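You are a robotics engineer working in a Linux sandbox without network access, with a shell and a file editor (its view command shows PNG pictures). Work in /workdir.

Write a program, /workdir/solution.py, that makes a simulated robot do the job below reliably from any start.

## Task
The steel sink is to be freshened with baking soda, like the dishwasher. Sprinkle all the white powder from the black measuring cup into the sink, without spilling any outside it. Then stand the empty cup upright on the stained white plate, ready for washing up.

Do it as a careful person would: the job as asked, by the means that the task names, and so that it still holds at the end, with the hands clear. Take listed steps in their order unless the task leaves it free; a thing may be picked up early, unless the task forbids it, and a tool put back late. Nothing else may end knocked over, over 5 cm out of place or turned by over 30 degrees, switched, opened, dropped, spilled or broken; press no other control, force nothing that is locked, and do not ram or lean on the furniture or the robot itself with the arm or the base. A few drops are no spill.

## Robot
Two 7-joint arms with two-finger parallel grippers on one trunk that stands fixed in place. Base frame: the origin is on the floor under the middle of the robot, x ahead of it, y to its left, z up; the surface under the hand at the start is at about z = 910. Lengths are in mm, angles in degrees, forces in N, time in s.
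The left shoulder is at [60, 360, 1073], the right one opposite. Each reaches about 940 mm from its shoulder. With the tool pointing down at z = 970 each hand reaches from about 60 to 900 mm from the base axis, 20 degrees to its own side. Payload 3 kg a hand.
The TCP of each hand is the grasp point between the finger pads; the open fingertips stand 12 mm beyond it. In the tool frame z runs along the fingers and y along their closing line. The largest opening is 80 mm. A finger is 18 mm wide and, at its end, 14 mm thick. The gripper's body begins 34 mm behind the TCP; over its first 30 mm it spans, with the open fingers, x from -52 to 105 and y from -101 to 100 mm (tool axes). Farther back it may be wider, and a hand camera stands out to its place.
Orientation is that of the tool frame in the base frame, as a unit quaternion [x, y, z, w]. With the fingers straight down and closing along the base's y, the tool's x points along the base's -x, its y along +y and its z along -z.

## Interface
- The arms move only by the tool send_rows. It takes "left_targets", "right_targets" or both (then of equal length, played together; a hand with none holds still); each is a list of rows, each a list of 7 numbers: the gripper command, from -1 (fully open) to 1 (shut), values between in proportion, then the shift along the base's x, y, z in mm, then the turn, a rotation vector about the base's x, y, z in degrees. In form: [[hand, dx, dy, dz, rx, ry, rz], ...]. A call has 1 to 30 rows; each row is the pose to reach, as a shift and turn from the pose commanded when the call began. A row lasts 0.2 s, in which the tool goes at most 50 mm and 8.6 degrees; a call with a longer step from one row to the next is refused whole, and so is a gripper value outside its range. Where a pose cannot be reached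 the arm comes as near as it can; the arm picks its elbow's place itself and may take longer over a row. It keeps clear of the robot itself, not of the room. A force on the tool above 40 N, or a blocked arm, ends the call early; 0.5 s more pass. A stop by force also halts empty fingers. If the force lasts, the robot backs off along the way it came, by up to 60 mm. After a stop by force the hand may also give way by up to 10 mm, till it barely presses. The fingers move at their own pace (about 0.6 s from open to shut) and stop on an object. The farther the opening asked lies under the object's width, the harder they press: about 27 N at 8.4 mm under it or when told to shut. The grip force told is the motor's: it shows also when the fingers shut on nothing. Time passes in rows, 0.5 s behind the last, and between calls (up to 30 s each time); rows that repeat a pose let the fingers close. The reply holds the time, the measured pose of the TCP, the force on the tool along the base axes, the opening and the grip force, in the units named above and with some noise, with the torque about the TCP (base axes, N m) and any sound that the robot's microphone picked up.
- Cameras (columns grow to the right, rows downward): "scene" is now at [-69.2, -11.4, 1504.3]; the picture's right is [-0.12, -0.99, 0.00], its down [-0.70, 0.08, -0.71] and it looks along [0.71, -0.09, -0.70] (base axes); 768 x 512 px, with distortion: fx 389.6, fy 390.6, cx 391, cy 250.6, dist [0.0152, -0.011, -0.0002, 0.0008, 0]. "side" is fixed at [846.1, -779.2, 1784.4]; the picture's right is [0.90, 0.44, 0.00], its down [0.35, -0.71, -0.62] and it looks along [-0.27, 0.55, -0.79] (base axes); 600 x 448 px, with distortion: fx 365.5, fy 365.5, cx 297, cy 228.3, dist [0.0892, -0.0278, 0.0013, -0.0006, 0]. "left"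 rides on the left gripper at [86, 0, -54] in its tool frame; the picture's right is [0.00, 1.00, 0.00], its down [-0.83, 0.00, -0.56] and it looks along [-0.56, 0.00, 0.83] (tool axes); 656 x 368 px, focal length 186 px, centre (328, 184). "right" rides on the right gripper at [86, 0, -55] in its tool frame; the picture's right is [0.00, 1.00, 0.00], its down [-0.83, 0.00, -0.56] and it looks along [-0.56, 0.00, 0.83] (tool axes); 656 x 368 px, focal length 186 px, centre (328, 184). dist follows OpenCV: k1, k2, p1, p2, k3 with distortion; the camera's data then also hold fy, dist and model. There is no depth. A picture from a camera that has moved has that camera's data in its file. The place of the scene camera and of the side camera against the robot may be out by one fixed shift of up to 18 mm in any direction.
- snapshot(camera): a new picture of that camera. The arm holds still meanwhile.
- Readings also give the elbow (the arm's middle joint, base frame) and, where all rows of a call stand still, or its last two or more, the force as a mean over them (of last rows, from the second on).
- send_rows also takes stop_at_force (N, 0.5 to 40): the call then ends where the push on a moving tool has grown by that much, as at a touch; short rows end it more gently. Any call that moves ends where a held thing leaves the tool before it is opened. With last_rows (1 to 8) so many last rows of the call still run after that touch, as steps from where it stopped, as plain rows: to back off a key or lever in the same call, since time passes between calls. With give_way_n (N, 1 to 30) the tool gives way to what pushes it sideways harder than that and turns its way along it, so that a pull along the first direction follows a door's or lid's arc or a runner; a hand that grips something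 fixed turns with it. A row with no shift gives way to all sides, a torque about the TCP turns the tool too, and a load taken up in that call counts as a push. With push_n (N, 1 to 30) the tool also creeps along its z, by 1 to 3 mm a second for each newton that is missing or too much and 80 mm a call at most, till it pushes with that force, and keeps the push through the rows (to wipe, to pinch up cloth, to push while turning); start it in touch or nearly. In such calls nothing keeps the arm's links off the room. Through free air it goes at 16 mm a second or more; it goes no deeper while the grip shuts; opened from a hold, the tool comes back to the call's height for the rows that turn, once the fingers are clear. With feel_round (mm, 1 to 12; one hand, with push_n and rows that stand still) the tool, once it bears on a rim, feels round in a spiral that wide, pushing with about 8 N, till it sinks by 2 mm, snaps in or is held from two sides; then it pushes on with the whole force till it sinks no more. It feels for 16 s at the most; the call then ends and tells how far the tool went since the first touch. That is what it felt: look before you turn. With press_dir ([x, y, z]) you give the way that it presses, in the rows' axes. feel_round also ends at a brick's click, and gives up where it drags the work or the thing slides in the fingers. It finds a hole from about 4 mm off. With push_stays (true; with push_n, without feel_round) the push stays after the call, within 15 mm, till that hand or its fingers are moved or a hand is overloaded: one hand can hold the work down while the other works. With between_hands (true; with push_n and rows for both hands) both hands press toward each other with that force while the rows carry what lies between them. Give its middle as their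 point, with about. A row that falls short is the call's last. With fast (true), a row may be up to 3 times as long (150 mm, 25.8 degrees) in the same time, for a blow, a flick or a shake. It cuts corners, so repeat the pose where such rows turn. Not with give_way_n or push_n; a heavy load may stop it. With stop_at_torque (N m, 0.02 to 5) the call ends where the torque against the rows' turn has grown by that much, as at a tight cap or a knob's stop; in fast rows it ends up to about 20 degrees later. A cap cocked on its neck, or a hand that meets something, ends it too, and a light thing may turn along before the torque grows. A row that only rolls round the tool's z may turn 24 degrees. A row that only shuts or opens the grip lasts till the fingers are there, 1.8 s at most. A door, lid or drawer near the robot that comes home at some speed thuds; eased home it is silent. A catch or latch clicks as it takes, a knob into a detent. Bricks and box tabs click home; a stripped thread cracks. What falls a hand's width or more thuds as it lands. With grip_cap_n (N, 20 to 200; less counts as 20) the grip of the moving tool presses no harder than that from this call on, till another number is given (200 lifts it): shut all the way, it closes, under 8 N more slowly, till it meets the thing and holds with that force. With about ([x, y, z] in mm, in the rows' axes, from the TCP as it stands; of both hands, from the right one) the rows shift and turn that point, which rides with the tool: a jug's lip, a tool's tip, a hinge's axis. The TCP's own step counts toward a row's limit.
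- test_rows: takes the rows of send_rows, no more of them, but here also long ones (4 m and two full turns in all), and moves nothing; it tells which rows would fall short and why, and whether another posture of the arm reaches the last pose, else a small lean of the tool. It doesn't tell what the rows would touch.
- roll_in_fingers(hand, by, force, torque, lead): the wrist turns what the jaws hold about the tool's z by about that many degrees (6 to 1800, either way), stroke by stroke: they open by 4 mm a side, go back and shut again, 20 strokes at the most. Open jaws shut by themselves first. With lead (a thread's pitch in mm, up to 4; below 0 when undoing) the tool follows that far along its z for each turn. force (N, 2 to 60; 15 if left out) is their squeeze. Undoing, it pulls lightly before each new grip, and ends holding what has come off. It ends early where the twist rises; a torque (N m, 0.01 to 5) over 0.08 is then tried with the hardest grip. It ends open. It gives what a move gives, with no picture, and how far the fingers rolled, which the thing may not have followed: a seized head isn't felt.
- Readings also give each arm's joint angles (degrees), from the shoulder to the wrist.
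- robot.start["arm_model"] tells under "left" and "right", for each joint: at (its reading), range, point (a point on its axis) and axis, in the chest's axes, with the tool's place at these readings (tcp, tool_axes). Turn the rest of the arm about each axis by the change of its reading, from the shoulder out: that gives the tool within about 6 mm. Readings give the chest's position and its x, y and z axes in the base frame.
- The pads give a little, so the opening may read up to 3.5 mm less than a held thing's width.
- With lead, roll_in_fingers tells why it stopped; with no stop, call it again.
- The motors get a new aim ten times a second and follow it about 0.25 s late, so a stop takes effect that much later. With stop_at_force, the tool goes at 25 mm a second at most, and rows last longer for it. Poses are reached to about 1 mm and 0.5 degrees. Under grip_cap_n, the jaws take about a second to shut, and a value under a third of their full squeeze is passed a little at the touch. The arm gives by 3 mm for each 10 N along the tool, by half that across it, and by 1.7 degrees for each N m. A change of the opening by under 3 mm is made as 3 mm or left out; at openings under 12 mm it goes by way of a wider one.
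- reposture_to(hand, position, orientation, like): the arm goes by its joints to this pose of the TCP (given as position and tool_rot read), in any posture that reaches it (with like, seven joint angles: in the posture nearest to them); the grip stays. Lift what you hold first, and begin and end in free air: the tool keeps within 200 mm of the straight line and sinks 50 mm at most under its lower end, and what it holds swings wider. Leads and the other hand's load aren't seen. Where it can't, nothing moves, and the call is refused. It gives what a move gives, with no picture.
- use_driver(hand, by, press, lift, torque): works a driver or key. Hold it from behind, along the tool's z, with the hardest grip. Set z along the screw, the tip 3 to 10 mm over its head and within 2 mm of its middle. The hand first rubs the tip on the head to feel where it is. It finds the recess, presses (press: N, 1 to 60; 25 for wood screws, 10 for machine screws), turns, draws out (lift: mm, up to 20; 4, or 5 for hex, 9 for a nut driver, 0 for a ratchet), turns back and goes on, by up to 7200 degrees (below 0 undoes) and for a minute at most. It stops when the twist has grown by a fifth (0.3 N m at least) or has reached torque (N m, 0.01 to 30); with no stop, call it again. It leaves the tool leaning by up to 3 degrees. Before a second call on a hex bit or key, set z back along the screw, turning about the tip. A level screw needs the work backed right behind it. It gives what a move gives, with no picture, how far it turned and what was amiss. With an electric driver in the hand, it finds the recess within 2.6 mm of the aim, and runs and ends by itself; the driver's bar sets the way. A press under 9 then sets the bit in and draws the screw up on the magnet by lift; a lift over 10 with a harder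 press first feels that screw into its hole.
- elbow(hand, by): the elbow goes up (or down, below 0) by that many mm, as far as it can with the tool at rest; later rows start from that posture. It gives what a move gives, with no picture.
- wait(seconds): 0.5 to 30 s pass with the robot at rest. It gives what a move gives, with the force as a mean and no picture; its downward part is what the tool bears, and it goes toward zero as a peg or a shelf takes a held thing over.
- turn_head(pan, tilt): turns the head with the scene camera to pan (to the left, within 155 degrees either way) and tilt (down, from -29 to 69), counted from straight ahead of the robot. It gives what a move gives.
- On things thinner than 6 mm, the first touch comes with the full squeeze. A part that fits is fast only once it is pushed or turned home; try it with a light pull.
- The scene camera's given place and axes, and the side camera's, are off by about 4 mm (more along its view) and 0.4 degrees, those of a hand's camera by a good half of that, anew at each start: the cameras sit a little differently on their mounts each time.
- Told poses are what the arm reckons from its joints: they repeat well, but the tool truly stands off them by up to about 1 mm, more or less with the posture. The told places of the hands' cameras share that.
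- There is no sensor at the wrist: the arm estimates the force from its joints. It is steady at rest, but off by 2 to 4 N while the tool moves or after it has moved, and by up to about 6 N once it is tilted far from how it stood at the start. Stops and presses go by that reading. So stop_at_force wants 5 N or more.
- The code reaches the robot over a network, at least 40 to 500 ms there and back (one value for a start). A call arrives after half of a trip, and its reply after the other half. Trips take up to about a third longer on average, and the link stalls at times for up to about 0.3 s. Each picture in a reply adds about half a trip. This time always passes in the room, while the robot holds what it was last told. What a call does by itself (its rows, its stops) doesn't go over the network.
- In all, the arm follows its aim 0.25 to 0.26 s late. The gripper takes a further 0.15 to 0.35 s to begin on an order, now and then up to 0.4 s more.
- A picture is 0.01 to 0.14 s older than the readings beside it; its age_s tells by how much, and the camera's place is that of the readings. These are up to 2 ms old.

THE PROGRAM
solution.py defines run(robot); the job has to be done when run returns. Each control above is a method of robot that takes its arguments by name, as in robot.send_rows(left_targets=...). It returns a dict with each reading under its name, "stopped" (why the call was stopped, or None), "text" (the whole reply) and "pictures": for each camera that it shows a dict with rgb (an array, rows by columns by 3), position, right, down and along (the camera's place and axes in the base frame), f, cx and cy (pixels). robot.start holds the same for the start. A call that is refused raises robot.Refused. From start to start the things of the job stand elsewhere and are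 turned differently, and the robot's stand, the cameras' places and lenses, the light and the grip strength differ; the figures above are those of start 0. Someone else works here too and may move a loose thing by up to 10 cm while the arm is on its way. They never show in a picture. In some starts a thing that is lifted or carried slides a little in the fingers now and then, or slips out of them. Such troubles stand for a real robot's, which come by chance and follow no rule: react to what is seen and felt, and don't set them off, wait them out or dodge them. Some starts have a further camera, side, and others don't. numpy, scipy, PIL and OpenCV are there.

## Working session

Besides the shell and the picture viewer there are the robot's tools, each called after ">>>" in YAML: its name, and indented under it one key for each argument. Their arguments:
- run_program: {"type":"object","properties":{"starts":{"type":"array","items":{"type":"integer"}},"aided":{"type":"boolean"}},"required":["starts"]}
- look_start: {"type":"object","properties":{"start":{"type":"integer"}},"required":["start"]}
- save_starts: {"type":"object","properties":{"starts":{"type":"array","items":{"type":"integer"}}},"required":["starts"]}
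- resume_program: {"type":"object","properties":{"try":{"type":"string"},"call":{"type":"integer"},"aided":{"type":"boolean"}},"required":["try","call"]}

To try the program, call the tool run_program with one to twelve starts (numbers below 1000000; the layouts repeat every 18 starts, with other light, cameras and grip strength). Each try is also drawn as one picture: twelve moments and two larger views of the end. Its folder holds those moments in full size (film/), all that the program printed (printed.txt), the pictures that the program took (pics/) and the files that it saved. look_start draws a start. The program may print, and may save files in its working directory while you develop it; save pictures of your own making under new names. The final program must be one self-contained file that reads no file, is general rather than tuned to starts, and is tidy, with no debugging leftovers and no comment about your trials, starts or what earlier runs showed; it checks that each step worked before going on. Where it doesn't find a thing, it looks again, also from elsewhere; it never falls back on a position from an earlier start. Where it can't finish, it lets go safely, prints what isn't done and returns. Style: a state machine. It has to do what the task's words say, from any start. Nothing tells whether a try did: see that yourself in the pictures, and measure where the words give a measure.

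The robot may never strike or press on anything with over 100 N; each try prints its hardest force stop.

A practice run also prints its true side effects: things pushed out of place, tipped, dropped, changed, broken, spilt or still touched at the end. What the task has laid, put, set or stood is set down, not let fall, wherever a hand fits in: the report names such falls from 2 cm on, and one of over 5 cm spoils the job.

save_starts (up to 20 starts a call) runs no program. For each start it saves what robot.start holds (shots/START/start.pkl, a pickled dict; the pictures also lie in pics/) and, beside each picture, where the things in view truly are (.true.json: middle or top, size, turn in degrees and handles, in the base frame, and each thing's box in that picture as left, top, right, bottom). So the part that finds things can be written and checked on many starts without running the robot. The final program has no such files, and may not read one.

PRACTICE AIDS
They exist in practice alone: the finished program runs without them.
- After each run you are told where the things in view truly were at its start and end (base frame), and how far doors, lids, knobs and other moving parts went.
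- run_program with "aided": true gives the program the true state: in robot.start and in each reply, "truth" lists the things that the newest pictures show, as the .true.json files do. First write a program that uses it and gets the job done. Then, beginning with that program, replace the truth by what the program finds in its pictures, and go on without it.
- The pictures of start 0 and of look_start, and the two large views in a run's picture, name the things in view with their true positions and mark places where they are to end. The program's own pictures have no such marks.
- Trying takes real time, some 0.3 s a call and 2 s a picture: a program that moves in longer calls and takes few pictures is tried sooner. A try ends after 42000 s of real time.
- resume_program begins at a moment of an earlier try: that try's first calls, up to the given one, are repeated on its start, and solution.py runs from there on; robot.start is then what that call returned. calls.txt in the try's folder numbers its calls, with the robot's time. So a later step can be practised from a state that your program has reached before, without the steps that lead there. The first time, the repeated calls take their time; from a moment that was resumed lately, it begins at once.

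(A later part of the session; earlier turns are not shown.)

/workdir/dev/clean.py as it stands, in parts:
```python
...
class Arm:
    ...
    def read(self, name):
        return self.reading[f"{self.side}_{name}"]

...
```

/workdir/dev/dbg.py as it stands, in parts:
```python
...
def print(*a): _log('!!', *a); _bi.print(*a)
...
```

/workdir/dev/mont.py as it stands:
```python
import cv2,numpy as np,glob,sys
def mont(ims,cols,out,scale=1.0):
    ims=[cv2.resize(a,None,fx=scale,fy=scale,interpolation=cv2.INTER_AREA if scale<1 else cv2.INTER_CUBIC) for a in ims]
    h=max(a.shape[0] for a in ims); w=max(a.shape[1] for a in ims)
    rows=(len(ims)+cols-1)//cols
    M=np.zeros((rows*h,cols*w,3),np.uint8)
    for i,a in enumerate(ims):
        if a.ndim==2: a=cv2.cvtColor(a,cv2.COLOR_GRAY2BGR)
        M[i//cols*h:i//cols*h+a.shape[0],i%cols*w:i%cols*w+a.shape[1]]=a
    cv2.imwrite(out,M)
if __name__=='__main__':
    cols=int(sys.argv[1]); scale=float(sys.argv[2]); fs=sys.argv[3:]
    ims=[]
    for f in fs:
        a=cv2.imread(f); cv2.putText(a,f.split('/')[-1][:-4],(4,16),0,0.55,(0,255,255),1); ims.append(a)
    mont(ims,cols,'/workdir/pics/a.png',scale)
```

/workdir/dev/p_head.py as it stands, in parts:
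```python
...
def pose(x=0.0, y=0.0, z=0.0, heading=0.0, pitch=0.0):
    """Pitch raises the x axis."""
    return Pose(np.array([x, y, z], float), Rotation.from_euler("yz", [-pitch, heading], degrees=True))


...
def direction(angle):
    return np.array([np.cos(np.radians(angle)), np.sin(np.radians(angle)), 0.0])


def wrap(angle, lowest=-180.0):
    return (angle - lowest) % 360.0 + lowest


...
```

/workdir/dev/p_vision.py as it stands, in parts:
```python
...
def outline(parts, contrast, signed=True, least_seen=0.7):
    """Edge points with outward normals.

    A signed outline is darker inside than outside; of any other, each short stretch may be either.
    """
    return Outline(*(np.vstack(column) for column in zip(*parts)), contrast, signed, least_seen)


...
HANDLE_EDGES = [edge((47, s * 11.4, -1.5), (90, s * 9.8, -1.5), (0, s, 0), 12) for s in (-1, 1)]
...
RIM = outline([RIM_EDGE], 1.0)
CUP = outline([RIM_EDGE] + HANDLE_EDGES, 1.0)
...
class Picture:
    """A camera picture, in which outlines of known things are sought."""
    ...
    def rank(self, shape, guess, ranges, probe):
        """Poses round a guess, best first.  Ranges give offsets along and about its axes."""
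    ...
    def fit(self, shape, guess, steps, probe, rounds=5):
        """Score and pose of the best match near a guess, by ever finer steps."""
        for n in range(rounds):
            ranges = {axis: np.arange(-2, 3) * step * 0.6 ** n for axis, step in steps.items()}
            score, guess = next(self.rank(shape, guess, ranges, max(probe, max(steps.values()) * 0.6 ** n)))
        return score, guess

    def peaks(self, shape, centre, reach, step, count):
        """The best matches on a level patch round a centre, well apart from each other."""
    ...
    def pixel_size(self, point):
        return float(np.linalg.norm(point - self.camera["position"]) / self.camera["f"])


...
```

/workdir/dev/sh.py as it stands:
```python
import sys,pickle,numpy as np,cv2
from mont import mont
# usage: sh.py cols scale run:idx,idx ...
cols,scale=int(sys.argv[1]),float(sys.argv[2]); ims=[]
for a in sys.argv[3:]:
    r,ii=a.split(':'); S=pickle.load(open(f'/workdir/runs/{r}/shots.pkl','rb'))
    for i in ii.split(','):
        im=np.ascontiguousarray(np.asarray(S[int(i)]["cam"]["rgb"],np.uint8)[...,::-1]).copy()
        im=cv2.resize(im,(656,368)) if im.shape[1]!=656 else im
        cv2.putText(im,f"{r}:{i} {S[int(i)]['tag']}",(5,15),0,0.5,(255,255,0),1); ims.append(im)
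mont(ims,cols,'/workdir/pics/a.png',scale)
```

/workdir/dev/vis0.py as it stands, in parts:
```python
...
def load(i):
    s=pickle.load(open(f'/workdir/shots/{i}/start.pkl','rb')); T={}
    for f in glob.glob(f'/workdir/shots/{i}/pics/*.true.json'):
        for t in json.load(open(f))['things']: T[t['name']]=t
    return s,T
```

>>> run_program:
  starts: [8]
  aided: true

```text
start 8: the program ran to its end; ended at 92 s after 52 calls; force stops 0; side effects: none; picture: runs/013_start8/film.png
truly, at the start (base frame, mm): measuring cup middle [633.0, -40.0, 938.0], turned 35.0 degrees; sink bowl middle [697.0, 285.0, 752.0], turned -90.0 degrees; used side plate middle [563.0, -448.0, 920.0], turned 63.0 degrees; tap spout middle [852.0, 285.0, 1182.0], turned to 0.0 degrees (shut 0.0, open 60.0); measuring jug middle [850.0, -315.0, 982.0], turned -90.0 degrees
truly, at the end (base frame, mm): measuring cup middle [551.0, -423.0, 944.0], turned 116.0 degrees; sink bowl middle [697.0, 285.0, 752.0], turned -90.0 degrees; used side plate middle [563.0, -448.0, 920.0], turned 63.0 degrees; used fork middle [500.0, -650.0, 921.0], turned 0.0 degrees; used tumbler middle [680.0, -650.0, 956.0], turned -90.0 degrees; dish brush middle [800.0, -550.0, 930.0], turned -90.0 degrees; top drawer middle [626.0, -444.0, 787.0], slid to 0.0 (shut 0.0, open 475.0); measuring jug middle [850.0, -315.0, 982.0], turned -90.0 degrees; dishwasher plug middle [988.0, -420.0, 1130.0], turned -90.0 degrees; dishwasher cord middle [930.0, -540.0, 944.0]; water valve middle [936.0, -670.0, 1121.0], turned to 0.0 degrees (shut 0.0, open 90.0)
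truly, parts that move: tap spout turns from 0 (shut) to 60 (open) degrees: 0 at the start, 0 to 0 on the way, 0 at the end; tap lever turns from 0 (shut) to 40 (open) degrees: 0 at the start, 0 to 0 on the way, 0 at the end; top drawer slides from 0 (shut) to 475 (open) mm: 0 at the start, 0 to 0 on the way, 0 at the end; second drawer slides from 0 (shut) to 475 (open) mm: 0 at the start, 0 to 0 on the way, 0 at the end; water valve turns from 0 (shut) to 90 (open) degrees: 0 at the start, 0 to 0 on the way, 0 at the end
Done: the powder is in the sink and the empty cup stands on the plate.
```

```bash
cd /workdir/dev && cat > ih.py <<'E'
import sys,re,glob
# in-hand history: true vs measured
for pat in sys.argv[1:]:
  for d in sorted(glob.glob(f'/workdir/runs/{pat}*'),key=lambda d:(d.split('/')[-1][:3],int(d.split('start')[-1]))):
    try: L=open(d+'/log.txt').read().split('\n')
    except: continue
    out=[];st=''
    for i,l in enumerate(L):
        if l.startswith('STATE'): st=l.split()[1]; out.append('|'+st[:4]+st[-2:])
        if 'shot' in l and 'inhand' in l and 'find_held' in L[i+1]:
            t=eval(l.split('inhand ')[1]); m=eval(L[i+1].split('inhand ')[1])
            out.append('%d,%d(%d,%d)'%(t[0],t[2],m[0],m[2]))
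        if l.startswith('!!') and 'Done' not in l: out.append('<'+l[3:40]+'>')
    print(d.split('/')[-1],' '.join(out))
E
python3 ih.py 013; python3 sm.py 013
```

```text
013_start8 |clearm |survey |inspct |grassp -18,-6(-19,-6) |liftft -17,-6(-19,-6) |carrnk -17,-6(-19,-6) |pourur -18,-6(-20,-6) -17,-7(-20,-6) -16,-7(-19,-6) -18,-5(-18,-4) -18,-6(-18,-4) |leavnk -17,-5(-19,-4) -16,-5(-19,-4) |carrte -16,-4(-18,-5) |stante -17,-4(-19,-5) -17,-5(-19,-5) |inspct |withaw
013_start8 SiglcPvpsi. held 0.65 cup 0.58 ring 0.89 pw [0.0, 0.0] ez 1234 grip 27 ihz (-6, -4)
```

>>> run_program:
  starts: [10,13,14,15,16,17,11,3,4,9,2,0]
  aided: true

```text
start 10: the program ran to its end; ended at 81 s after 52 calls; force stops 0; side effects: none; picture: runs/014_start10/film.png
truly, at the start (base frame, mm): measuring cup middle [567.0, -96.0, 938.0], turned 145.0 degrees; sink bowl middle [647.0, 235.0, 752.0], turned -90.0 degrees; used side plate middle [583.0, -451.0, 920.0], turned -95.0 degrees; tap spout middle [802.0, 235.0, 1182.0], turned to 0.0 degrees (shut 0.0, open 60.0); measuring jug middle [800.0, -365.0, 982.0], turned -90.0 degrees
truly, at the end (base frame, mm): measuring cup middle [563.0, -432.0, 944.0], turned 137.0 degrees; sink bowl middle [647.0, 235.0, 752.0], turned -90.0 degrees; used side plate middle [583.0, -451.0, 920.0], turned -95.0 degrees; measuring jug middle [800.0, -365.0, 982.0], turned -90.0 degrees; used tumbler middle [630.0, -700.0, 956.0], turned -90.0 degrees; dish brush middle [750.0, -600.0, 930.0], turned -90.0 degrees; top drawer middle [577.0, -494.0, 787.0], slid to 0.0 (shut 0.0, open 475.0); used fork middle [450.0, -700.0, 921.0], turned 0.0 degrees; dishwasher plug middle [938.0, -470.0, 1130.0],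 turned -90.0 degrees; dishwasher cord middle [880.0, -590.0, 944.0]; water valve middle [887.0, -720.0, 1121.0], turned to 0.0 degrees (shut 0.0, open 90.0)
truly, parts that move: tap spout turns from 0 (shut) to 60 (open) degrees: 0 at the start, 0 to 0 on the way, 0 at the end; tap lever turns from 0 (shut) to 40 (open) degrees: 0 at the start, 0 to 0 on the way, 0 at the end; top drawer slides from 0 (shut) to 475 (open) mm: 0 at the start, 0 to 0 on the way, 0 at the end; second drawer slides from 0 (shut) to 475 (open) mm: 0 at the start, 0 to 0 on the way, 0 at the end; water valve turns from 0 (shut) to 90 (open) degrees: 0 at the start, 0 to 0 on the way, 0 at the end
Done: the powder is in the sink and the empty cup stands on the plate.

start 13: the program ran to its end; ended at 100 s after 52 calls; force stops 0; side effects: none; picture: runs/014_start13/film.png
truly, at the start (base frame, mm): measuring cup middle [621.0, -113.0, 938.0], turned 83.0 degrees; sink bowl middle [747.0, 285.0, 752.0], turned -90.0 degrees; used side plate middle [631.0, -452.0, 920.0], turned -77.0 degrees; tap spout middle [902.0, 285.0, 1182.0], turned to 0.0 degrees (shut 0.0, open 60.0); used fork middle [550.0, -650.0, 921.0], turned 0.0 degrees; measuring jug middle [900.0, -315.0, 982.0], turned -90.0 degrees
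truly, at the end (base frame, mm): measuring cup middle [613.0, -430.0, 944.0], turned 119.0 degrees; sink bowl middle [747.0, 285.0, 752.0], turned -90.0 degrees; used side plate middle [631.0, -452.0, 920.0], turned -77.0 degrees; used tumbler middle [730.0, -650.0, 956.0], turned -90.0 degrees; used fork middle [550.0, -650.0, 921.0], turned 0.0 degrees; dish brush middle [850.0, -550.0, 930.0], turned -90.0 degrees; measuring jug middle [900.0, -315.0, 982.0], turned -90.0 degrees; top drawer middle [676.0, -444.0, 787.0], slid to 0.0 (shut 0.0, open 475.0); dishwasher plug middle [1038.0, -420.0, 1130.0], turned -90.0 degrees; dishwasher cord middle [980.0, -540.0, 944.0]
truly, parts that move: tap spout turns from 0 (shut) to 60 (open) degrees: 0 at the start, 0 to 0 on the way, 0 at the end; top drawer slides from 0 (shut) to 475 (open) mm: 0 at the start, 0 to 0 on the way, 0 at the end; tap lever turns from 0 (shut) to 40 (open) degrees: 0 at the start, 0 to 0 on the way, 0 at the end; second drawer slides from 0 (shut) to 475 (open) mm: 0 at the start, 0 to 0 on the way, 0 at the end
Done: the powder is in the sink and the empty cup stands on the plate.

start 14: the program ran to its end; ended at 86 s after 53 calls; force stops 0; side effects: none; picture: runs/014_start14/film.png
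truly, at the start (base frame, mm): measuring cup middle [771.0, -119.0, 938.0], turned 127.0 degrees; sink bowl middle [647.0, 235.0, 752.0], turned -90.0 degrees; used side plate middle [568.0, -389.0, 920.0], turned -57.0 degrees; tap spout middle [802.0, 235.0, 1182.0], turned to 0.0 degrees (shut 0.0, open 60.0); measuring jug middle [800.0, -365.0, 982.0], turned -90.0 degrees; dishwasher plug middle [938.0, -470.0, 1130.0], turned -90.0 degrees; tap lever middle [880.0, 175.0, 982.0], turned to 0.0 degrees (shut 0.0, open 40.0)
truly, at the end (base frame, mm): measuring cup middle [546.0, -371.0, 944.0], turned 131.0 degrees; sink bowl middle [647.0, 235.0, 752.0], turned -90.0 degrees; used side plate middle [568.0, -389.0, 920.0], turned -57.0 degrees; measuring jug middle [800.0, -365.0, 982.0], turned -90.0 degrees; top drawer middle [576.0, -494.0, 787.0], slid to 0.0 (shut 0.0, open 475.0); dish brush middle [750.0, -600.0, 930.0], turned -90.0 degrees; used tumbler middle [630.0, -700.0, 956.0], turned -90.0 degrees; dishwasher plug middle [938.0, -470.0, 1130.0], turned -90.0 degrees; used fork middle [450.0, -700.0, 921.0], turned 0.0 degrees; dishwasher cord middle [880.0, -590.0, 944.0]
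truly, parts that move: tap spout turns from 0 (shut) to 60 (open) degrees: 0 at the start, 0 to 0 on the way, 0 at the end; tap lever turns from 0 (shut) to 40 (open) degrees: 0 at the start, 0 to 0 on the way, 0 at the end; top drawer slides from 0 (shut) to 475 (open) mm: 0 at the start, 0 to 0 on the way, 0 at the end; second drawer slides from 0 (shut) to 475 (open) mm: 0 at the start, 0 to 0 on the way, 0 at the end
Done: the powder is in the sink and the empty cup stands on the plate.

start 15: the program ran to its end; ended at 89 s after 50 calls; force stops 0; side effects: none; picture: runs/014_start15/film.png
truly, at the start (base frame, mm): measuring cup middle [436.0, -82.0, 938.0], turned 113.0 degrees; sink bowl middle [696.0, 285.0, 752.0], turned -90.0 degrees; used side plate middle [488.0, -445.0, 920.0], turned -90.0 degrees; tap spout middle [852.0, 285.0, 1182.0], turned to 0.0 degrees (shut 0.0, open 60.0); tap lever middle [930.0, 225.0, 982.0], turned to 0.0 degrees (shut 0.0, open 40.0); measuring jug middle [850.0, -315.0, 982.0], turned -90.0 degrees
truly, at the end (base frame, mm): measuring cup middle [481.0, -418.0, 944.0], turned 110.0 degrees; sink bowl middle [696.0, 285.0, 752.0], turned -90.0 degrees; used side plate middle [488.0, -445.0, 920.0], turned -90.0 degrees; used fork middle [500.0, -650.0, 921.0], turned 0.0 degrees; used tumbler middle [680.0, -650.0, 956.0], turned -90.0 degrees; top drawer middle [627.0, -444.0, 787.0], slid to 0.0 (shut 0.0, open 475.0); dish brush middle [800.0, -550.0, 930.0], turned -90.0 degrees; measuring jug middle [850.0, -315.0, 982.0], turned -90.0 degrees
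truly, parts that move: tap spout turns from 0 (shut) to 60 (open) degrees: 0 at the start, 0 to 0 on the way, 0 at the end; tap lever turns from 0 (shut) to 40 (open) degrees: 0 at the start, 0 to 0 on the way, 0 at the end; top drawer slides from 0 (shut) to 475 (open) mm: 0 at the start, 0 to 0 on the way, 0 at the end; second drawer slides from 0 (shut) to 475 (open) mm: 0 at the start, 0 to 0 on the way, 0 at the end
Done: the powder is in the sink and the empty cup stands on the plate.

start 16: the program ran to its end; ended at 192 s after 93 calls; force stops 0; side effects: none; picture: runs/014_start16/film.png
truly, at the start (base frame, mm): measuring cup middle [461.0, -133.0, 938.0], turned -137.0 degrees; sink bowl middle [696.0, 235.0, 752.0], turned -90.0 degrees; used side plate middle [576.0, -473.0, 920.0], turned 7.0 degrees; tap spout middle [852.0, 235.0, 1182.0], turned to 0.0 degrees (shut 0.0, open 60.0); measuring jug middle [850.0, -365.0, 982.0], turned -90.0 degrees; used fork middle [500.0, -700.0, 921.0], turned 0.0 degrees; used tumbler middle [680.0, -700.0, 956.0], turned -90.0 degrees; top drawer middle [627.0, -494.0, 787.0], slid to 0.0 (shut 0.0, open 475.0); dish brush middle [800.0, -600.0, 930.0], turned -90.0 degrees
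truly, at the end (base frame, mm): measuring cup middle [461.0, -133.0, 938.0], turned -137.0 degrees; sink bowl middle [696.0, 235.0, 752.0], turned -90.0 degrees; used side plate middle [576.0, -473.0, 920.0], turned 7.0 degrees
truly, parts that move: tap spout turns from 0 (shut) to 60 (open) degrees: 0 at the start, 0 to 0 on the way, 0 at the end; top drawer slides from 0 (shut) to 475 (open) mm: 0 at the start, 0 to 0 on the way, 0 at the end
grasp: the cup is not where it was
grasp: the cup is not where it was
grasp: the cup is not where it was
grasp: the cup is not where it was
grasp: the cup is not where it was
grasp: the cup is not where it was
grasp: the cup is not where it was
grasp: the cup is not where it was
grasp: the cup is not where it was
grasp: the cup is not where it was
grasp: the cup is not where it was
grasp: the cup is not where it was
grasp: the cup is not where it was
grasp: the cup is not where it was
grasp: the cup is not where it was
Not done: the powder is not all in the sink.
Not done: the cup does not stand on the plate.

start 17: the program ran to its end; ended at 90 s after 50 calls; force stops 0; side effects: none; picture: runs/014_start17/film.png
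truly, at the start (base frame, mm): measuring cup middle [664.0, -128.0, 938.0], turned -45.0 degrees; sink bowl middle [647.0, 235.0, 752.0], turned -90.0 degrees; used side plate middle [481.0, -408.0, 920.0], turned 21.0 degrees; tap spout middle [802.0, 235.0, 1182.0], turned to 0.0 degrees (shut 0.0, open 60.0); measuring jug middle [800.0, -365.0, 982.0], turned -90.0 degrees
truly, at the end (base frame, mm): measuring cup middle [473.0, -383.0, 944.0], turned 110.0 degrees; sink bowl middle [647.0, 235.0, 752.0], turned -90.0 degrees; used side plate middle [481.0, -408.0, 920.0], turned 21.0 degrees; measuring jug middle [800.0, -365.0, 982.0], turned -90.0 degrees; used fork middle [450.0, -700.0, 921.0], turned 0.0 degrees; top drawer middle [577.0, -494.0, 787.0], slid to 0.0 (shut 0.0, open 475.0); used tumbler middle [630.0, -700.0, 956.0], turned -90.0 degrees; dish brush middle [750.0, -600.0, 930.0], turned -90.0 degrees
truly, parts that move: tap spout turns from 0 (shut) to 60 (open) degrees: 0 at the start, 0 to 0 on the way, 0 at the end; tap lever turns from 0 (shut) to 40 (open) degrees: 0 at the start, 0 to 0 on the way, 0 at the end; top drawer slides from 0 (shut) to 475 (open) mm: 0 at the start, 0 to 0 on the way, 0 at the end; second drawer slides from 0 (shut) to 475 (open) mm: 0 at the start, 0 to 0 on the way, 0 at the end
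Done: the powder is in the sink and the empty cup stands on the plate.

start 11: the program ran to its end; ended at 107 s after 67 calls; force stops 0; side effects: none; picture: runs/014_start11/film.png
truly, at the start (base frame, mm): measuring cup middle [643.0, -86.0, 938.0], turned -118.0 degrees; sink bowl middle [647.0, 285.0, 752.0], turned -90.0 degrees; used side plate middle [453.0, -363.0, 920.0], turned -57.0 degrees; tap spout middle [802.0, 285.0, 1182.0], turned to 0.0 degrees (shut 0.0, open 60.0); measuring jug middle [800.0, -315.0, 982.0], turned -90.0 degrees; tap lever middle [880.0, 225.0, 982.0], turned to 0.0 degrees (shut 0.0, open 40.0); dishwasher plug middle [938.0, -420.0, 1130.0], turned -90.0 degrees
truly, at the end (base frame, mm): measuring cup middle [445.0, -336.0, 944.0], turned 110.0 degrees; sink bowl middle [647.0, 285.0, 752.0], turned -90.0 degrees; used side plate middle [453.0, -363.0, 920.0], turned -57.0 degrees; used fork middle [450.0, -650.0, 921.0], turned 0.0 degrees; top drawer middle [576.0, -444.0, 787.0], slid to 0.0 (shut 0.0, open 475.0); measuring jug middle [800.0, -315.0, 982.0], turned -90.0 degrees; used tumbler middle [630.0, -650.0, 956.0], turned -90.0 degrees; dish brush middle [750.0, -550.0, 930.0], turned -90.0 degrees
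truly, parts that move: tap spout turns from 0 (shut) to 60 (open) degrees: 0 at the start, 0 to 0 on the way, 0 at the end; tap lever turns from 0 (shut) to 40 (open) degrees: 0 at the start, 0 to 0 on the way, 0 at the end; top drawer slides from 0 (shut) to 475 (open) mm: 0 at the start, 0 to 0 on the way, 0 at the end; second drawer slides from 0 (shut) to 475 (open) mm: 0 at the start, 0 to 0 on the way, 0 at the end
turn_cup: the cup slipped out of the fingers
Done: the powder is in the sink and the empty cup stands on the plate.

start 3: the program ran to its end; ended at 88 s after 50 calls; force stops 0; side effects: none; picture: runs/014_start3/film.png
truly, at the start (base frame, mm): measuring cup middle [545.0, -62.0, 938.0], turned -66.0 degrees; sink bowl middle [647.0, 285.0, 752.0], turned -90.0 degrees; used side plate middle [559.0, -408.0, 920.0], turned 122.0 degrees; tap spout middle [802.0, 285.0, 1182.0], turned to 0.0 degrees (shut 0.0, open 60.0); tap lever middle [880.0, 225.0, 982.0], turned to 0.0 degrees (shut 0.0, open 40.0); measuring jug middle [800.0, -315.0, 982.0], turned -90.0 degrees; dishwasher plug middle [938.0, -420.0, 1130.0], turned -90.0 degrees
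truly, at the end (base frame, mm): measuring cup middle [543.0, -385.0, 944.0], turned 127.0 degrees; sink bowl middle [647.0, 285.0, 752.0], turned -90.0 degrees; used side plate middle [559.0, -408.0, 920.0], turned 122.0 degrees; measuring jug middle [800.0, -315.0, 982.0], turned -90.0 degrees; used tumbler middle [630.0, -650.0, 956.0], turned -90.0 degrees; dish brush middle [750.0, -550.0, 930.0], turned -90.0 degrees; used fork middle [450.0, -650.0, 921.0], turned 0.0 degrees; top drawer middle [577.0, -444.0, 787.0], slid to 0.0 (shut 0.0, open 475.0); dishwasher plug middle [938.0, -420.0, 1130.0], turned -90.0 degrees; dishwasher cord middle [880.0, -540.0, 944.0]
truly, parts that move: tap spout turns from 0 (shut) to 60 (open) degrees: 0 at the start, 0 to 0 on the way, 0 at the end; tap lever turns from 0 (shut) to 40 (open) degrees: 0 at the start, 0 to 0 on the way, 0 at the end; top drawer slides from 0 (shut) to 475 (open) mm: 0 at the start, 0 to 0 on the way, 0 at the end; second drawer slides from 0 (shut) to 475 (open) mm: 0 at the start, 0 to 0 on the way, 0 at the end; water valve turns from 0 (shut) to 90 (open) degrees: 0 at the start, 0 to 0 on the way, 0 at the end
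Done: the powder is in the sink and the empty cup stands on the plate.

start 4: the program ran to its end; ended at 91 s after 51 calls; force stops 0; side effects: none; picture: runs/014_start4/film.png
truly, at the start (base frame, mm): measuring cup middle [568.0, -219.0, 938.0], turned -10.0 degrees; sink bowl middle [696.0, 285.0, 752.0], turned -90.0 degrees; used side plate middle [651.0, -495.0, 920.0], turned -179.0 degrees; tap spout middle [852.0, 285.0, 1182.0], turned to 0.0 degrees (shut 0.0, open 60.0); measuring jug middle [850.0, -315.0, 982.0], turned -90.0 degrees; dishwasher plug middle [988.0, -420.0, 1130.0], turned -90.0 degrees; used tumbler middle [680.0, -650.0, 956.0], turned -90.0 degrees; used fork middle [500.0, -650.0, 921.0], turned 0.0 degrees; dish brush middle [800.0, -550.0, 930.0], turned -90.0 degrees
truly, at the end (base frame, mm): measuring cup middle [630.0, -478.0, 944.0], turned 142.0 degrees; sink bowl middle [696.0, 285.0, 752.0], turned -90.0 degrees; used side plate middle [651.0, -495.0, 920.0], turned -179.0 degrees; used tumbler middle [680.0, -650.0, 956.0], turned -90.0 degrees; dish brush middle [800.0, -550.0, 930.0], turned -90.0 degrees; used fork middle [500.0, -650.0, 921.0], turned 0.0 degrees; measuring jug middle [850.0, -315.0, 982.0], turned -90.0 degrees; water valve middle [937.0, -670.0, 1121.0], turned to 0.0 degrees (shut 0.0, open 90.0); dishwasher plug middle [988.0, -420.0, 1130.0], turned -90.0 degrees; dishwasher cord middle [930.0, -540.0, 944.0]; top drawer middle [627.0, -444.0, 787.0], slid to 0.0 (shut 0.0, open 475.0)
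truly, parts that move: tap spout turns from 0 (shut) to 60 (open) degrees: 0 at the start, 0 to 0 on the way, 0 at the end; top drawer slides from 0 (shut) to 475 (open) mm: 0 at the start, 0 to 0 on the way, 0 at the end; second drawer slides from 0 (shut) to 475 (open) mm: 0 at the start, 0 to 0 on the way, 0 at the end; tap lever turns from 0 (shut) to 40 (open) degrees: 0 at the start, 0 to 0 on the way, 0 at the end; water valve turns from 0 (shut) to 90 (open) degrees: 0 at the start, 0 to 0 on the way, 0 at the end
Done: the powder is in the sink and the empty cup stands on the plate.

start 9: the program ran to its end; ended at 102 s after 66 calls; force stops 0; side effects: none; picture: runs/014_start9/film.png
truly, at the start (base frame, mm): measuring cup middle [754.0, -22.0, 938.0], turned 73.0 degrees; sink bowl middle [697.0, 335.0, 752.0], turned -90.0 degrees; used side plate middle [523.0, -331.0, 920.0], turned -45.0 degrees; tap spout middle [852.0, 335.0, 1182.0], turned to 0.0 degrees (shut 0.0, open 60.0); tap lever middle [930.0, 275.0, 982.0], turned to 0.0 degrees (shut 0.0, open 40.0); measuring jug middle [850.0, -265.0, 982.0], turned -90.0 degrees
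truly, at the end (base frame, mm): measuring cup middle [514.0, -305.0, 944.0], turned 110.0 degrees; sink bowl middle [697.0, 335.0, 752.0], turned -90.0 degrees; used side plate middle [523.0, -331.0, 920.0], turned -45.0 degrees; used fork middle [500.0, -600.0, 921.0], turned 0.0 degrees; top drawer middle [626.0, -394.0, 787.0], slid to 0.0 (shut 0.0, open 475.0); used tumbler middle [680.0, -600.0, 956.0], turned -90.0 degrees; measuring jug middle [850.0, -265.0, 982.0], turned -90.0 degrees; dish brush middle [800.0, -500.0, 930.0], turned -90.0 degrees
truly, parts that move: tap spout turns from 0 (shut) to 60 (open) degrees: 0 at the start, 0 to 0 on the way, 0 at the end; tap lever turns from 0 (shut) to 40 (open) degrees: 0 at the start, 0 to 0 on the way, 0 at the end; top drawer slides from 0 (shut) to 475 (open) mm: 0 at the start, 0 to 0 on the way, 0 at the end; second drawer slides from 0 (shut) to 475 (open) mm: 0 at the start, 0 to 0 on the way, 0 at the end
Done: the powder is in the sink and the empty cup stands on the plate.

start 2: the program ran to its end; ended at 106 s after 66 calls; force stops 0; side effects: none; picture: runs/014_start2/film.png
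truly, at the start (base frame, mm): measuring cup middle [590.0, -166.0, 938.0], turned -123.0 degrees; sink bowl middle [647.0, 235.0, 752.0], turned -90.0 degrees; used side plate middle [556.0, -410.0, 920.0], turned 102.0 degrees; tap spout middle [802.0, 235.0, 1182.0], turned to 0.0 degrees (shut 0.0, open 60.0); tap lever middle [880.0, 175.0, 982.0], turned to 0.0 degrees (shut 0.0, open 40.0)
truly, at the end (base frame, mm): measuring cup middle [543.0, -389.0, 944.0], turned 127.0 degrees; sink bowl middle [647.0, 235.0, 752.0], turned -90.0 degrees; used side plate middle [556.0, -410.0, 920.0], turned 102.0 degrees; measuring jug middle [800.0, -365.0, 982.0], turned -90.0 degrees; used tumbler middle [630.0, -700.0, 956.0], turned -90.0 degrees; dish brush middle [750.0, -600.0, 930.0], turned -90.0 degrees; top drawer middle [577.0, -494.0, 787.0], slid to 0.0 (shut 0.0, open 475.0); used fork middle [450.0, -700.0, 921.0], turned 0.0 degrees; dishwasher plug middle [938.0, -470.0, 1130.0], turned -90.0 degrees; dishwasher cord middle [880.0, -590.0, 944.0]
truly, parts that move: tap spout turns from 0 (shut) to 60 (open) degrees: 0 at the start, 0 to 0 on the way, 0 at the end; tap lever turns from 0 (shut) to 40 (open) degrees: 0 at the start, 0 to 0 on the way, 0 at the end; top drawer slides from 0 (shut) to 475 (open) mm: 0 at the start, 0 to 0 on the way, 0 at the end; second drawer slides from 0 (shut) to 475 (open) mm: 0 at the start, 0 to 0 on the way, 0 at the end
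turn_cup: the cup slipped out of the fingers
Done: the powder is in the sink and the empty cup stands on the plate.

start 0: the program ran to its end; ended at 82 s after 51 calls; force stops 0; side effects: none; picture: runs/014_start0/film.png
truly, at the start (base frame, mm): measuring cup middle [660.0, -98.0, 938.0], turned 140.0 degrees; sink bowl middle [696.0, 235.0, 752.0], turned -90.0 degrees; used side plate middle [625.0, -485.0, 920.0], turned -24.0 degrees; tap spout middle [852.0, 235.0, 1182.0], turned to 0.0 degrees (shut 0.0, open 60.0); measuring jug middle [850.0, -365.0, 982.0], turned -90.0 degrees
truly, at the end (base frame, mm): measuring cup middle [606.0, -463.0, 944.0], turned 136.0 degrees; sink bowl middle [696.0, 235.0, 752.0], turned -90.0 degrees; used side plate middle [625.0, -485.0, 920.0], turned -24.0 degrees; used tumbler middle [680.0, -700.0, 956.0], turned -90.0 degrees; measuring jug middle [850.0, -365.0, 982.0], turned -90.0 degrees; dish brush middle [800.0, -600.0, 930.0], turned -90.0 degrees; used fork middle [500.0, -700.0, 921.0], turned 0.0 degrees; top drawer middle [627.0, -494.0, 787.0], slid to 0.0 (shut 0.0, open 475.0); dishwasher plug middle [988.0, -470.0, 1130.0], turned -90.0 degrees; dishwasher cord middle [930.0, -590.0, 944.0]; water valve middle [937.0, -720.0, 1121.0], turned to 0.0 degrees (shut 0.0, open 90.0)
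truly, parts that move: tap spout turns from 0 (shut) to 60 (open) degrees: 0 at the start, 0 to 0 on the way, 0 at the end; tap lever turns from 0 (shut) to 40 (open) degrees: 0 at the start, 0 to 0 on the way, 0 at the end; top drawer slides from 0 (shut) to 475 (open) mm: 0 at the start, 0 to 0 on the way, 0 at the end; second drawer slides from 0 (shut) to 475 (open) mm: 0 at the start, 0 to 0 on the way, 0 at the end; water valve turns from 0 (shut) to 90 (open) degrees: 0 at the start, 0 to 0 on the way, 0 at the end
Done: the powder is in the sink and the empty cup stands on the plate.
```

```bash
cd /workdir/dev && python3 ih.py 014 | grep -v start16 | sed 's/|clearm |survey |inspct//; s/|inspct |withaw//'; python3 sm.py 014; sed -n 1,40p /workdir/runs/014_start16/log.txt | cut -c1-170
```

```text
014_start0  |grassp -14,-5(-18,-8) |liftft -14,-5(-18,-8) |carrnk -15,-5(-19,-8) |pourur -14,-5(-18,-8) -15,-6(-18,-8) -15,-5(-18,-7) -15,-6(-18,-8) -16,-4(-18,-8) |leavnk -14,-5(-18,-9) -14,-5(-19,-8) |carrte -16,-5(-17,-11) |stante -14,-5(-18,-8) -15,-5(-18,-8) 
014_start2  |grassp 15,0(20,0) |liftft |turnup <turn_cup: the cup slipped out of the > |recoer |inspct |grassp -20,-7(-19,-8) |liftft -20,-7(-20,-8) |carrnk -20,-7(-20,-8) |pourur -21,-8(-20,-7) -22,-6(-21,-7) -19,-7(-17,-9) -18,-7(-17,-8) -17,-6(-17,-8) |leavnk -18,-9(-18,-8) -13,-6(-13,-7) |carrte -13,-6(-13,-7) |stante -8,-4(-8,-5) -8,-4(-8,-5) 
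014_start3  |grassp -16,-5(-19,-7) |liftft -15,-6(-19,-7) |carrnk -16,-7(-20,-8) |pourur -16,-7(-19,-8) -16,-7(-19,-8) -16,-7(-18,-8) -17,-7(-18,-8) -16,-6(-19,-8) |leavnk -16,-6(-20,-8) -16,-7(-19,-9) |carrte -15,-7(-19,-8) |stante -15,-7(-19,-8) -15,-7(-19,-8) 
014_start4  |grassp -17,-6(-20,-5) |liftft -17,-6(-20,-5) |carrnk -15,-10(-20,-6) |pourur -14,-10(-17,-10) -14,-10(-21,-5) -14,-11(-21,-6) -14,-10(-20,-7) -14,-10(-20,-6) |leavnk -14,-10(-20,-6) -14,-10(-20,-6) |carrte -14,-10(-20,-6) |stante -14,-9(-20,-6) -14,-10(-20,-6) 
014_start9  |grassp -20,4(-20,2) |liftft |turnup |inspct |grassp -19,-6(-19,-7) |liftft -18,-7(-19,-7) |carrnk -19,-6(-19,-7) |pourur -16,-10(-19,-8) -16,-10(-19,-8) -16,-11(-19,-9) -16,-10(-19,-8) -16,-11(-20,-8) |leavnk -16,-10(-19,-8) -16,-10(-19,-8) |carrte -17,-10(-19,-8) |stante -16,-10(-19,-8) -16,-10(-19,-8) 
014_start10  |grassp -17,-6(-19,-7) |liftft -17,-6(-19,-7) |carrnk -17,-6(-20,-7) |pourur -17,-6(-19,-7) -16,-6(-19,-7) -17,-6(-19,-8) -18,-7(-20,-7) -17,-6(-20,-7) |leavnk -17,-7(-19,-7) -17,-6(-19,-7) |carrte -18,-7(-19,-8) |stante -17,-6(-19,-7) -17,-6(-19,-7) 
014_start11  |grassp 17,0(21,-2) |liftft |turnup <turn_cup: the cup slipped out of the > |recoer |inspct |grassp -20,-7(-18,-10) |liftft -20,-7(-18,-10) |carrnk -19,-9(-18,-10) |pourur -18,-9(-19,-10) -18,-9(-19,-10) -17,-8(-17,-9) -15,-5(-15,-6) -15,-5(-14,-6) |leavnk -15,-4(-15,-6) -16,-4(-15,-6) |carrte -11,-4(-10,-6) |stante -11,-4(-10,-6) -11,-4(-10,-6) 
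014_start13  |grassp -19,-7(-19,-9) |liftft -20,-6(-19,-9) |carrnk -19,-6(-19,-9) |pourur -19,-7(-19,-9) -21,-7(-20,-10) -21,-6(-18,-10) -20,-4(-19,-10) -19,-3(-19,-9) |leavnk -19,-7(-19,-9) -20,-6(-19,-9) |carrte -20,-6(-19,-9) |stante -20,-6(-19,-9) -21,-5(-19,-9) 
014_start14  |grassp -19,-6(-18,-11) |liftft -18,-7(-18,-11) |carrnk -18,-7(-18,-11) |pourur -18,-6(-18,-11) -18,-7(-18,-11) -19,-7(-17,-12) -18,-5(-17,-10) -19,-5(-18,-10) |leavnk -15,-5(-14,-9) -14,-5(-14,-9) |carrte -14,-5(-14,-9) |stante -14,-5(-13,-9) -14,-4(-13,-9) 
014_start15  |grassp -19,-7(-19,-8) |liftft -19,-6(-19,-8) |carrnk -19,-7(-19,-8) |pourur -18,-7(-19,-9) -19,-8(-19,-10) -17,-6(-17,-7) -16,-4(-17,-6) -17,-4(-18,-6) |leavnk -15,-3(-15,-5) -14,-3(-15,-5) |carrte -12,-4(-13,-6) |stante -13,-4(-13,-5) -13,-3(-13,-5) 
014_start17  |grassp -19,-5(-18,-8) |liftft -19,-5(-19,-7) |carrnk -18,-6(-18,-9) |pourur -18,-5(-18,-8) -18,-6(-18,-9) -18,-7(-17,-9) -18,-5(-17,-6) -17,-5(-18,-6) |leavnk -9,-2(-9,-4) -9,-1(-10,-4) |carrte -10,-2(-8,-7) |stante -9,-1(-10,-4) -9,0(-10,-3) 
014_start0 SiglcPvpsi. held 0.63 cup 0.54 ring 0.76 pw [0.0, 0.0] ez 1271 grip 27 ihz (-11, -7)
014_start2 SiglT!iglcPvpsi. held 0.35 cup 0.53 ring 0.79 pw [0.0, 0.0] ez 1301 grip 28 ihz (-9, 0)
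014_start3 SiglcPvpsi. held 0.66 cup 0.59 ring 0.83 pw [0.0, 0.0] ez 1295 grip 25 ihz (-9, -7)
014_start4 SiglcPvpsi. held 0.57 cup 0.53 ring 0.78 pw [0.0, 0.0] ez 1270 grip 24 ihz (-10, -5)
014_start9 SiglTiglcPvpsi. held 0.44 cup 0.53 ring 0.79 pw [0.0, 0.0] ez 1218 grip 34 ihz (-9, 2)
014_start10 SiglcPvpsi. held 0.61 cup 0.62 ring 0.76 pw [0.0, 0.0] ez 1297 grip 20 ihz (-8, -7)
014_start11 SiglT!iglcPvpsi. held 0.29 cup 0.45 ring 0.78 pw [0.0, 0.0] ez 1284 grip 43 ihz (-10, -2)
014_start13 SiglcPvpsi. held 0.60 cup 0.49 ring 0.66 pw [0.0, 0.0] ez 1209 grip 43 ihz (-10, -9)
014_start14 SiglcPvpsi. held 0.59 cup 0.54 ring 0.63 pw [0.0, 0.0] ez 1259 grip 35 ihz (-12, -9)
014_start15 SiglcPvpsi. held 0.63 cup 0.65 ring 0.89 pw [0.0, 0.0] ez 1245 grip 36 ihz (-10, -5)
014_start16 Sig!ig!ig!ig!ig!ig!ig!ig!ig!ig!ig!ig!ig!ig!ig. held - cup 0.60 ring - pw [] ez 1394 grip 0 ihz 
014_start17 SiglcPvpsi. held 0.58 cup 0.53 ring 0.89 pw [0.0, 0.0] ez 1296 grip 34 ihz (-9, -3)
STATE clear_left_arm 
  send_rows t4.2 [520, -407, 1182] j [-4, -18, -1, 121, 0, 76, -6] ez 1399 F [0.0, -0.3, 0.4] w 80.0 0.0 
STATE survey 
  send_rows t6.8 [520, -120, 1300] j [8, -5, 19, 90, 2, 95, 26] ez 1394 F [0.5, -2.2, 0.4] w 80.0 0.0 
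  shot 0 right  TRUE c[461, -133, 938] yaw-137 t0
    find_cup 0.75 [484, -113, 965] h-138 t0 
    find_plate 0.74 [576, -472, 930] h0 t0 
    find_sink 0.72 [701, 235, 910] h0 t0 
STATE inspect 
  send_rows t10.9 [484, -113, 1129] j [9, -13, 20, 123, 4, 69, 27] ez 1398 F [-0.5, -0.1, 1.2] w 80.0 0.0 
  shot 1 right  TRUE c[461, -133, 938] yaw-137 t0
    find_cup 0.69 [484, -113, 965] h-138 t0 
    find_plate 0.74 [576, -472, 930] h0 t0 
STATE grasp 
  send_rows t16.0 [462, -134, 1131] j [23, -17, 6, 128, 2, 69, -97] ez 1398 F [0.2, -0.3, -1.1] w 58.0 0.1 
  send_rows t20.2 [444, -149, 1007] j [36, -14, -7, 144, -2, 50, -192] ez 1399 F [0.0, -0.8, -0.4] w 58.0 0.0 
  shot 2 right  TRUE c[461, -133, 938] yaw-137 t0
    find_cup 0.71 [482, -116, 965] h71 t0 
!! grasp: the cup is not where it was
STATE recover 
  send_rows t22.7 [443, -149, 1130] j [36, -22, -7, 133, -3, 69, -191] ez 1396 F [0.5, -0.6, -1.8] w 58.0 0.0 
  send_rows t24.4 [443, -149, 1130] j [36, -22, -7, 132, -3, 69, -191] ez 1396 F [0.3, -0.5, -0.8] w 58.0 0.0 
STATE inspect 
  send_rows t27.7 [482, -116, 1130] j [30, -12, 0, 124, 0, 69, -130] ez 1399 F [-1.1, -2.1, 0.2] w 58.0 0.1 
  shot 3 right  TRUE c[461, -133, 938] yaw-137 t0
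    find_cup 0.61 [481, -114, 965] h-138 t0 
    find_plate 0.11 [487, -455, 930] h0 t0 
STATE grasp 
  send_rows t32.3 [440, -151, 1008] j [37, -15, -8, 145, -2, 50, -192] ez 1399 F [0.9, -0.7, 0.8] w 58.0 0.0 
  shot 4 right  TRUE c[461, -133, 938] yaw-137 t0
    find_cup 0.70 [482, -116, 965] h22 t0 
!! grasp: the cup is not where it was
STATE recover 
  send_rows t34.8 [440, -151, 1130] j [37, -22, -7, 133, -3, 69, -191] ez 1396 F [0.9, -0.9, -2.8] w 58.0 0.0 
  send_rows t36.6 [440, -151, 1130] j [37, -22, -7, 133, -3, 69, -191] ez 1396 F [0.8, -0.8, -2.7] w 58.0 0.1 
STATE inspect 
  send_rows t39.9 [482, -117, 1130] j [30, -12, 0, 124, 0, 69, -130] ez 1399 F [-0.4, -1.4, -1.4] w 58.0 0.2 
  shot 5 right  TRUE c[461, -133, 938] yaw-137 t0
    find_cup 0.60 [481, -114, 965] h-137 t0 
    find_plate 0.11 [487, -455, 930] h0 t0 
```

```bash
cd /workdir/dev && python3 sh.py 2 1 /workdir/runs/014_start16:1,2,3,4
```

```text
Traceback (most recent call last):
  File "/workdir/dev/sh.py", line 6, in <module>
    r,ii=a.split(':'); S=pickle.load(open(f'/workdir/runs/{r}/shots.pkl','rb'))
                                     ~~~~^^^^^^^^^^^^^^^^^^^^^^^^^^^^^^^^^^^^^
FileNotFoundError: [Errno 2] No such file or directory: '/workdir/runs//workdir/runs/014_start16/shots.pkl'
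```

View /workdir/pics/a.png

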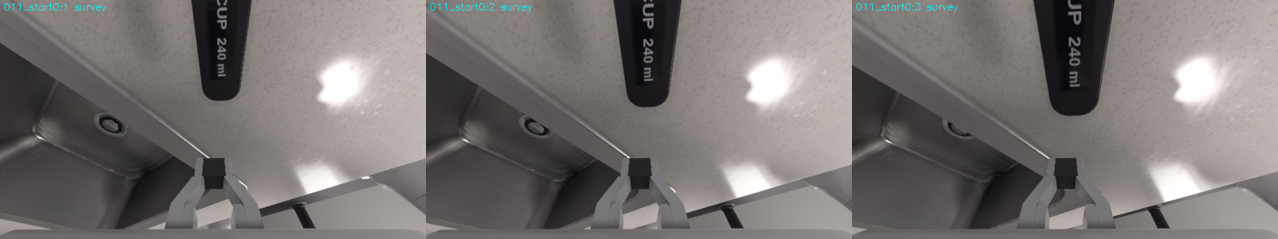

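```bash
cd /workdir/dev && python3 sh.py 2 1 014_start16:1,2,3,4
```

```text
(no output)
```

View /workdir/pics/a.png

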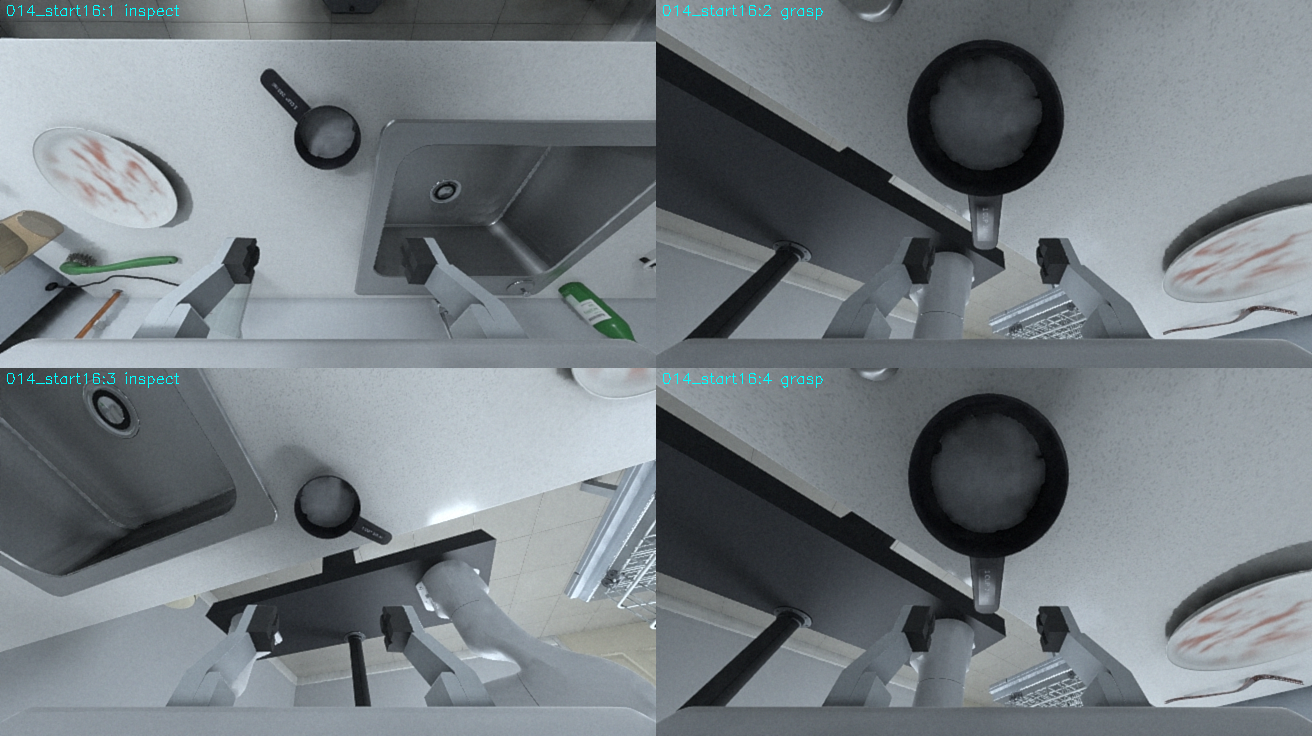

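```bash
cd /workdir/dev && nproc && cat > t13.py <<'E'
import sys,glob,pickle,numpy as np
from multiprocessing import Pool
exec(open('p_head.py').read()+open('p_vision.py').read())
def truecup(t):
    t=t['measuring cup']; c=np.array(t['centre'],float); a=t['yaw']
    p=c-29.5*direction(a); return pose(p[0],p[1],c[2]+27,a),t['tilt']
H={'s1':outline(HANDLE_EDGES,1.0,least_seen=1.0),'s.4':outline(HANDLE_EDGES,0.4,least_seen=1.0),'u.4':outline(HANDLE_EDGES,0.4,False,1.0),'u1':outline(HANDLE_EDGES,1.0,False,1.0),'cup1':CUP._replace(least_seen=1.0),'cup':CUP}
def work(d):
    out=[]
    for i,s in enumerate(pickle.load(open(d+'/shots.pkl','rb'))):
        if s['holding'] or s['tag'] not in('survey','inspect','grasp') or 'measuring cup' not in s['truth']: continue
        c,t=truecup(s['truth'])
        if t>4 or c.p[2]<950: continue
        P=Picture(s['cam'])
        rim=P.peaks(RIM,c.p,(20,20),4,1)[0]
        r={}
        for k,o in H.items():
            if k.startswith('cup'):
                L=list(P.rank(o,rim,{"x": [-4, 0, 4], "y": [-4, 0, 4], "yaw": np.arange(0, 360, 4)},4.0))
            else:
                rr=P.fit(RIM,rim,{'x':2,'y':2},max(1.5,P.pixel_size(rim.p)))[1]
                L=list(P.rank(o,rr,{"yaw": np.arange(0, 360, 2)},3.0))
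            good=max(sc for sc,p in L if abs(wrap(p.heading-c.heading))<7); bad=max(sc for sc,p in L if abs(wrap(p.heading-c.heading))>20)
            r[k]=(good,bad)
        out.append((d.split('/')[-1],i,s['tag'],r))
    return out
ds=[d for d in sorted(glob.glob('/workdir/runs/0*')) if d.split('/')[-1][:3] in sys.argv[1:]]
with Pool(4) as p: R=sum(p.map(work,ds),[])
print(len(R))
for k in H:
    m=sorted((x[3][k][0]-x[3][k][1],x[0],x[1],x[2]) for x in R)
    print(k,'neg',sum(a[0]<0 for a in m),'p10 %.2f'%m[len(m)//10][0],[('%.2f'%a[0],)+a[1:3] for a in m if not(a[1]=='014_start16' and a[2]>5)][:5])
E
python3 t13.py 008 010 013 014
```

```text
2
211
s1 neg 1 p10 0.23 [('-0.02', '008_start11', 4), ('0.05', '008_start1', 3), ('0.08', '014_start16', 2), ('0.10', '008_start11', 3), ('0.11', '008_start12', 3)]
s.4 neg 1 p10 0.29 [('-0.06', '008_start11', 4), ('0.10', '008_start11', 3), ('0.11', '008_start1', 3), ('0.16', '008_start12', 3), ('0.17', '014_start16', 2)]
u.4 neg 2 p10 0.26 [('-0.09', '008_start11', 4), ('-0.01', '008_start1', 2), ('0.15', '008_start12', 3), ('0.19', '008_start1', 3), ('0.20', '008_start11', 3)]
u1 neg 1 p10 0.20 [('-0.04', '008_start11', 4), ('0.07', '008_start1', 2), ('0.08', '008_start12', 3), ('0.12', '014_start16', 4), ('0.13', '008_start11', 3)]
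cup1 neg 0 p10 0.14 [('0.00', '008_start11', 4), ('0.05', '008_start1', 3), ('0.05', '014_start16', 2), ('0.06', '014_start16', 4), ('0.08', '008_start12', 3)]
cup neg 15 p10 0.12 [('-0.09', '014_start16', 2), ('-0.06', '014_start16', 4), ('0.00', '008_start11', 4), ('0.05', '008_start1', 3), ('0.06', '010_start4', 14)]
```

```bash
cd /workdir/dev && python3 sh.py 2 1 008_start11:3,4 008_start1:3 008_start12:3
```

```text
(no output)
```

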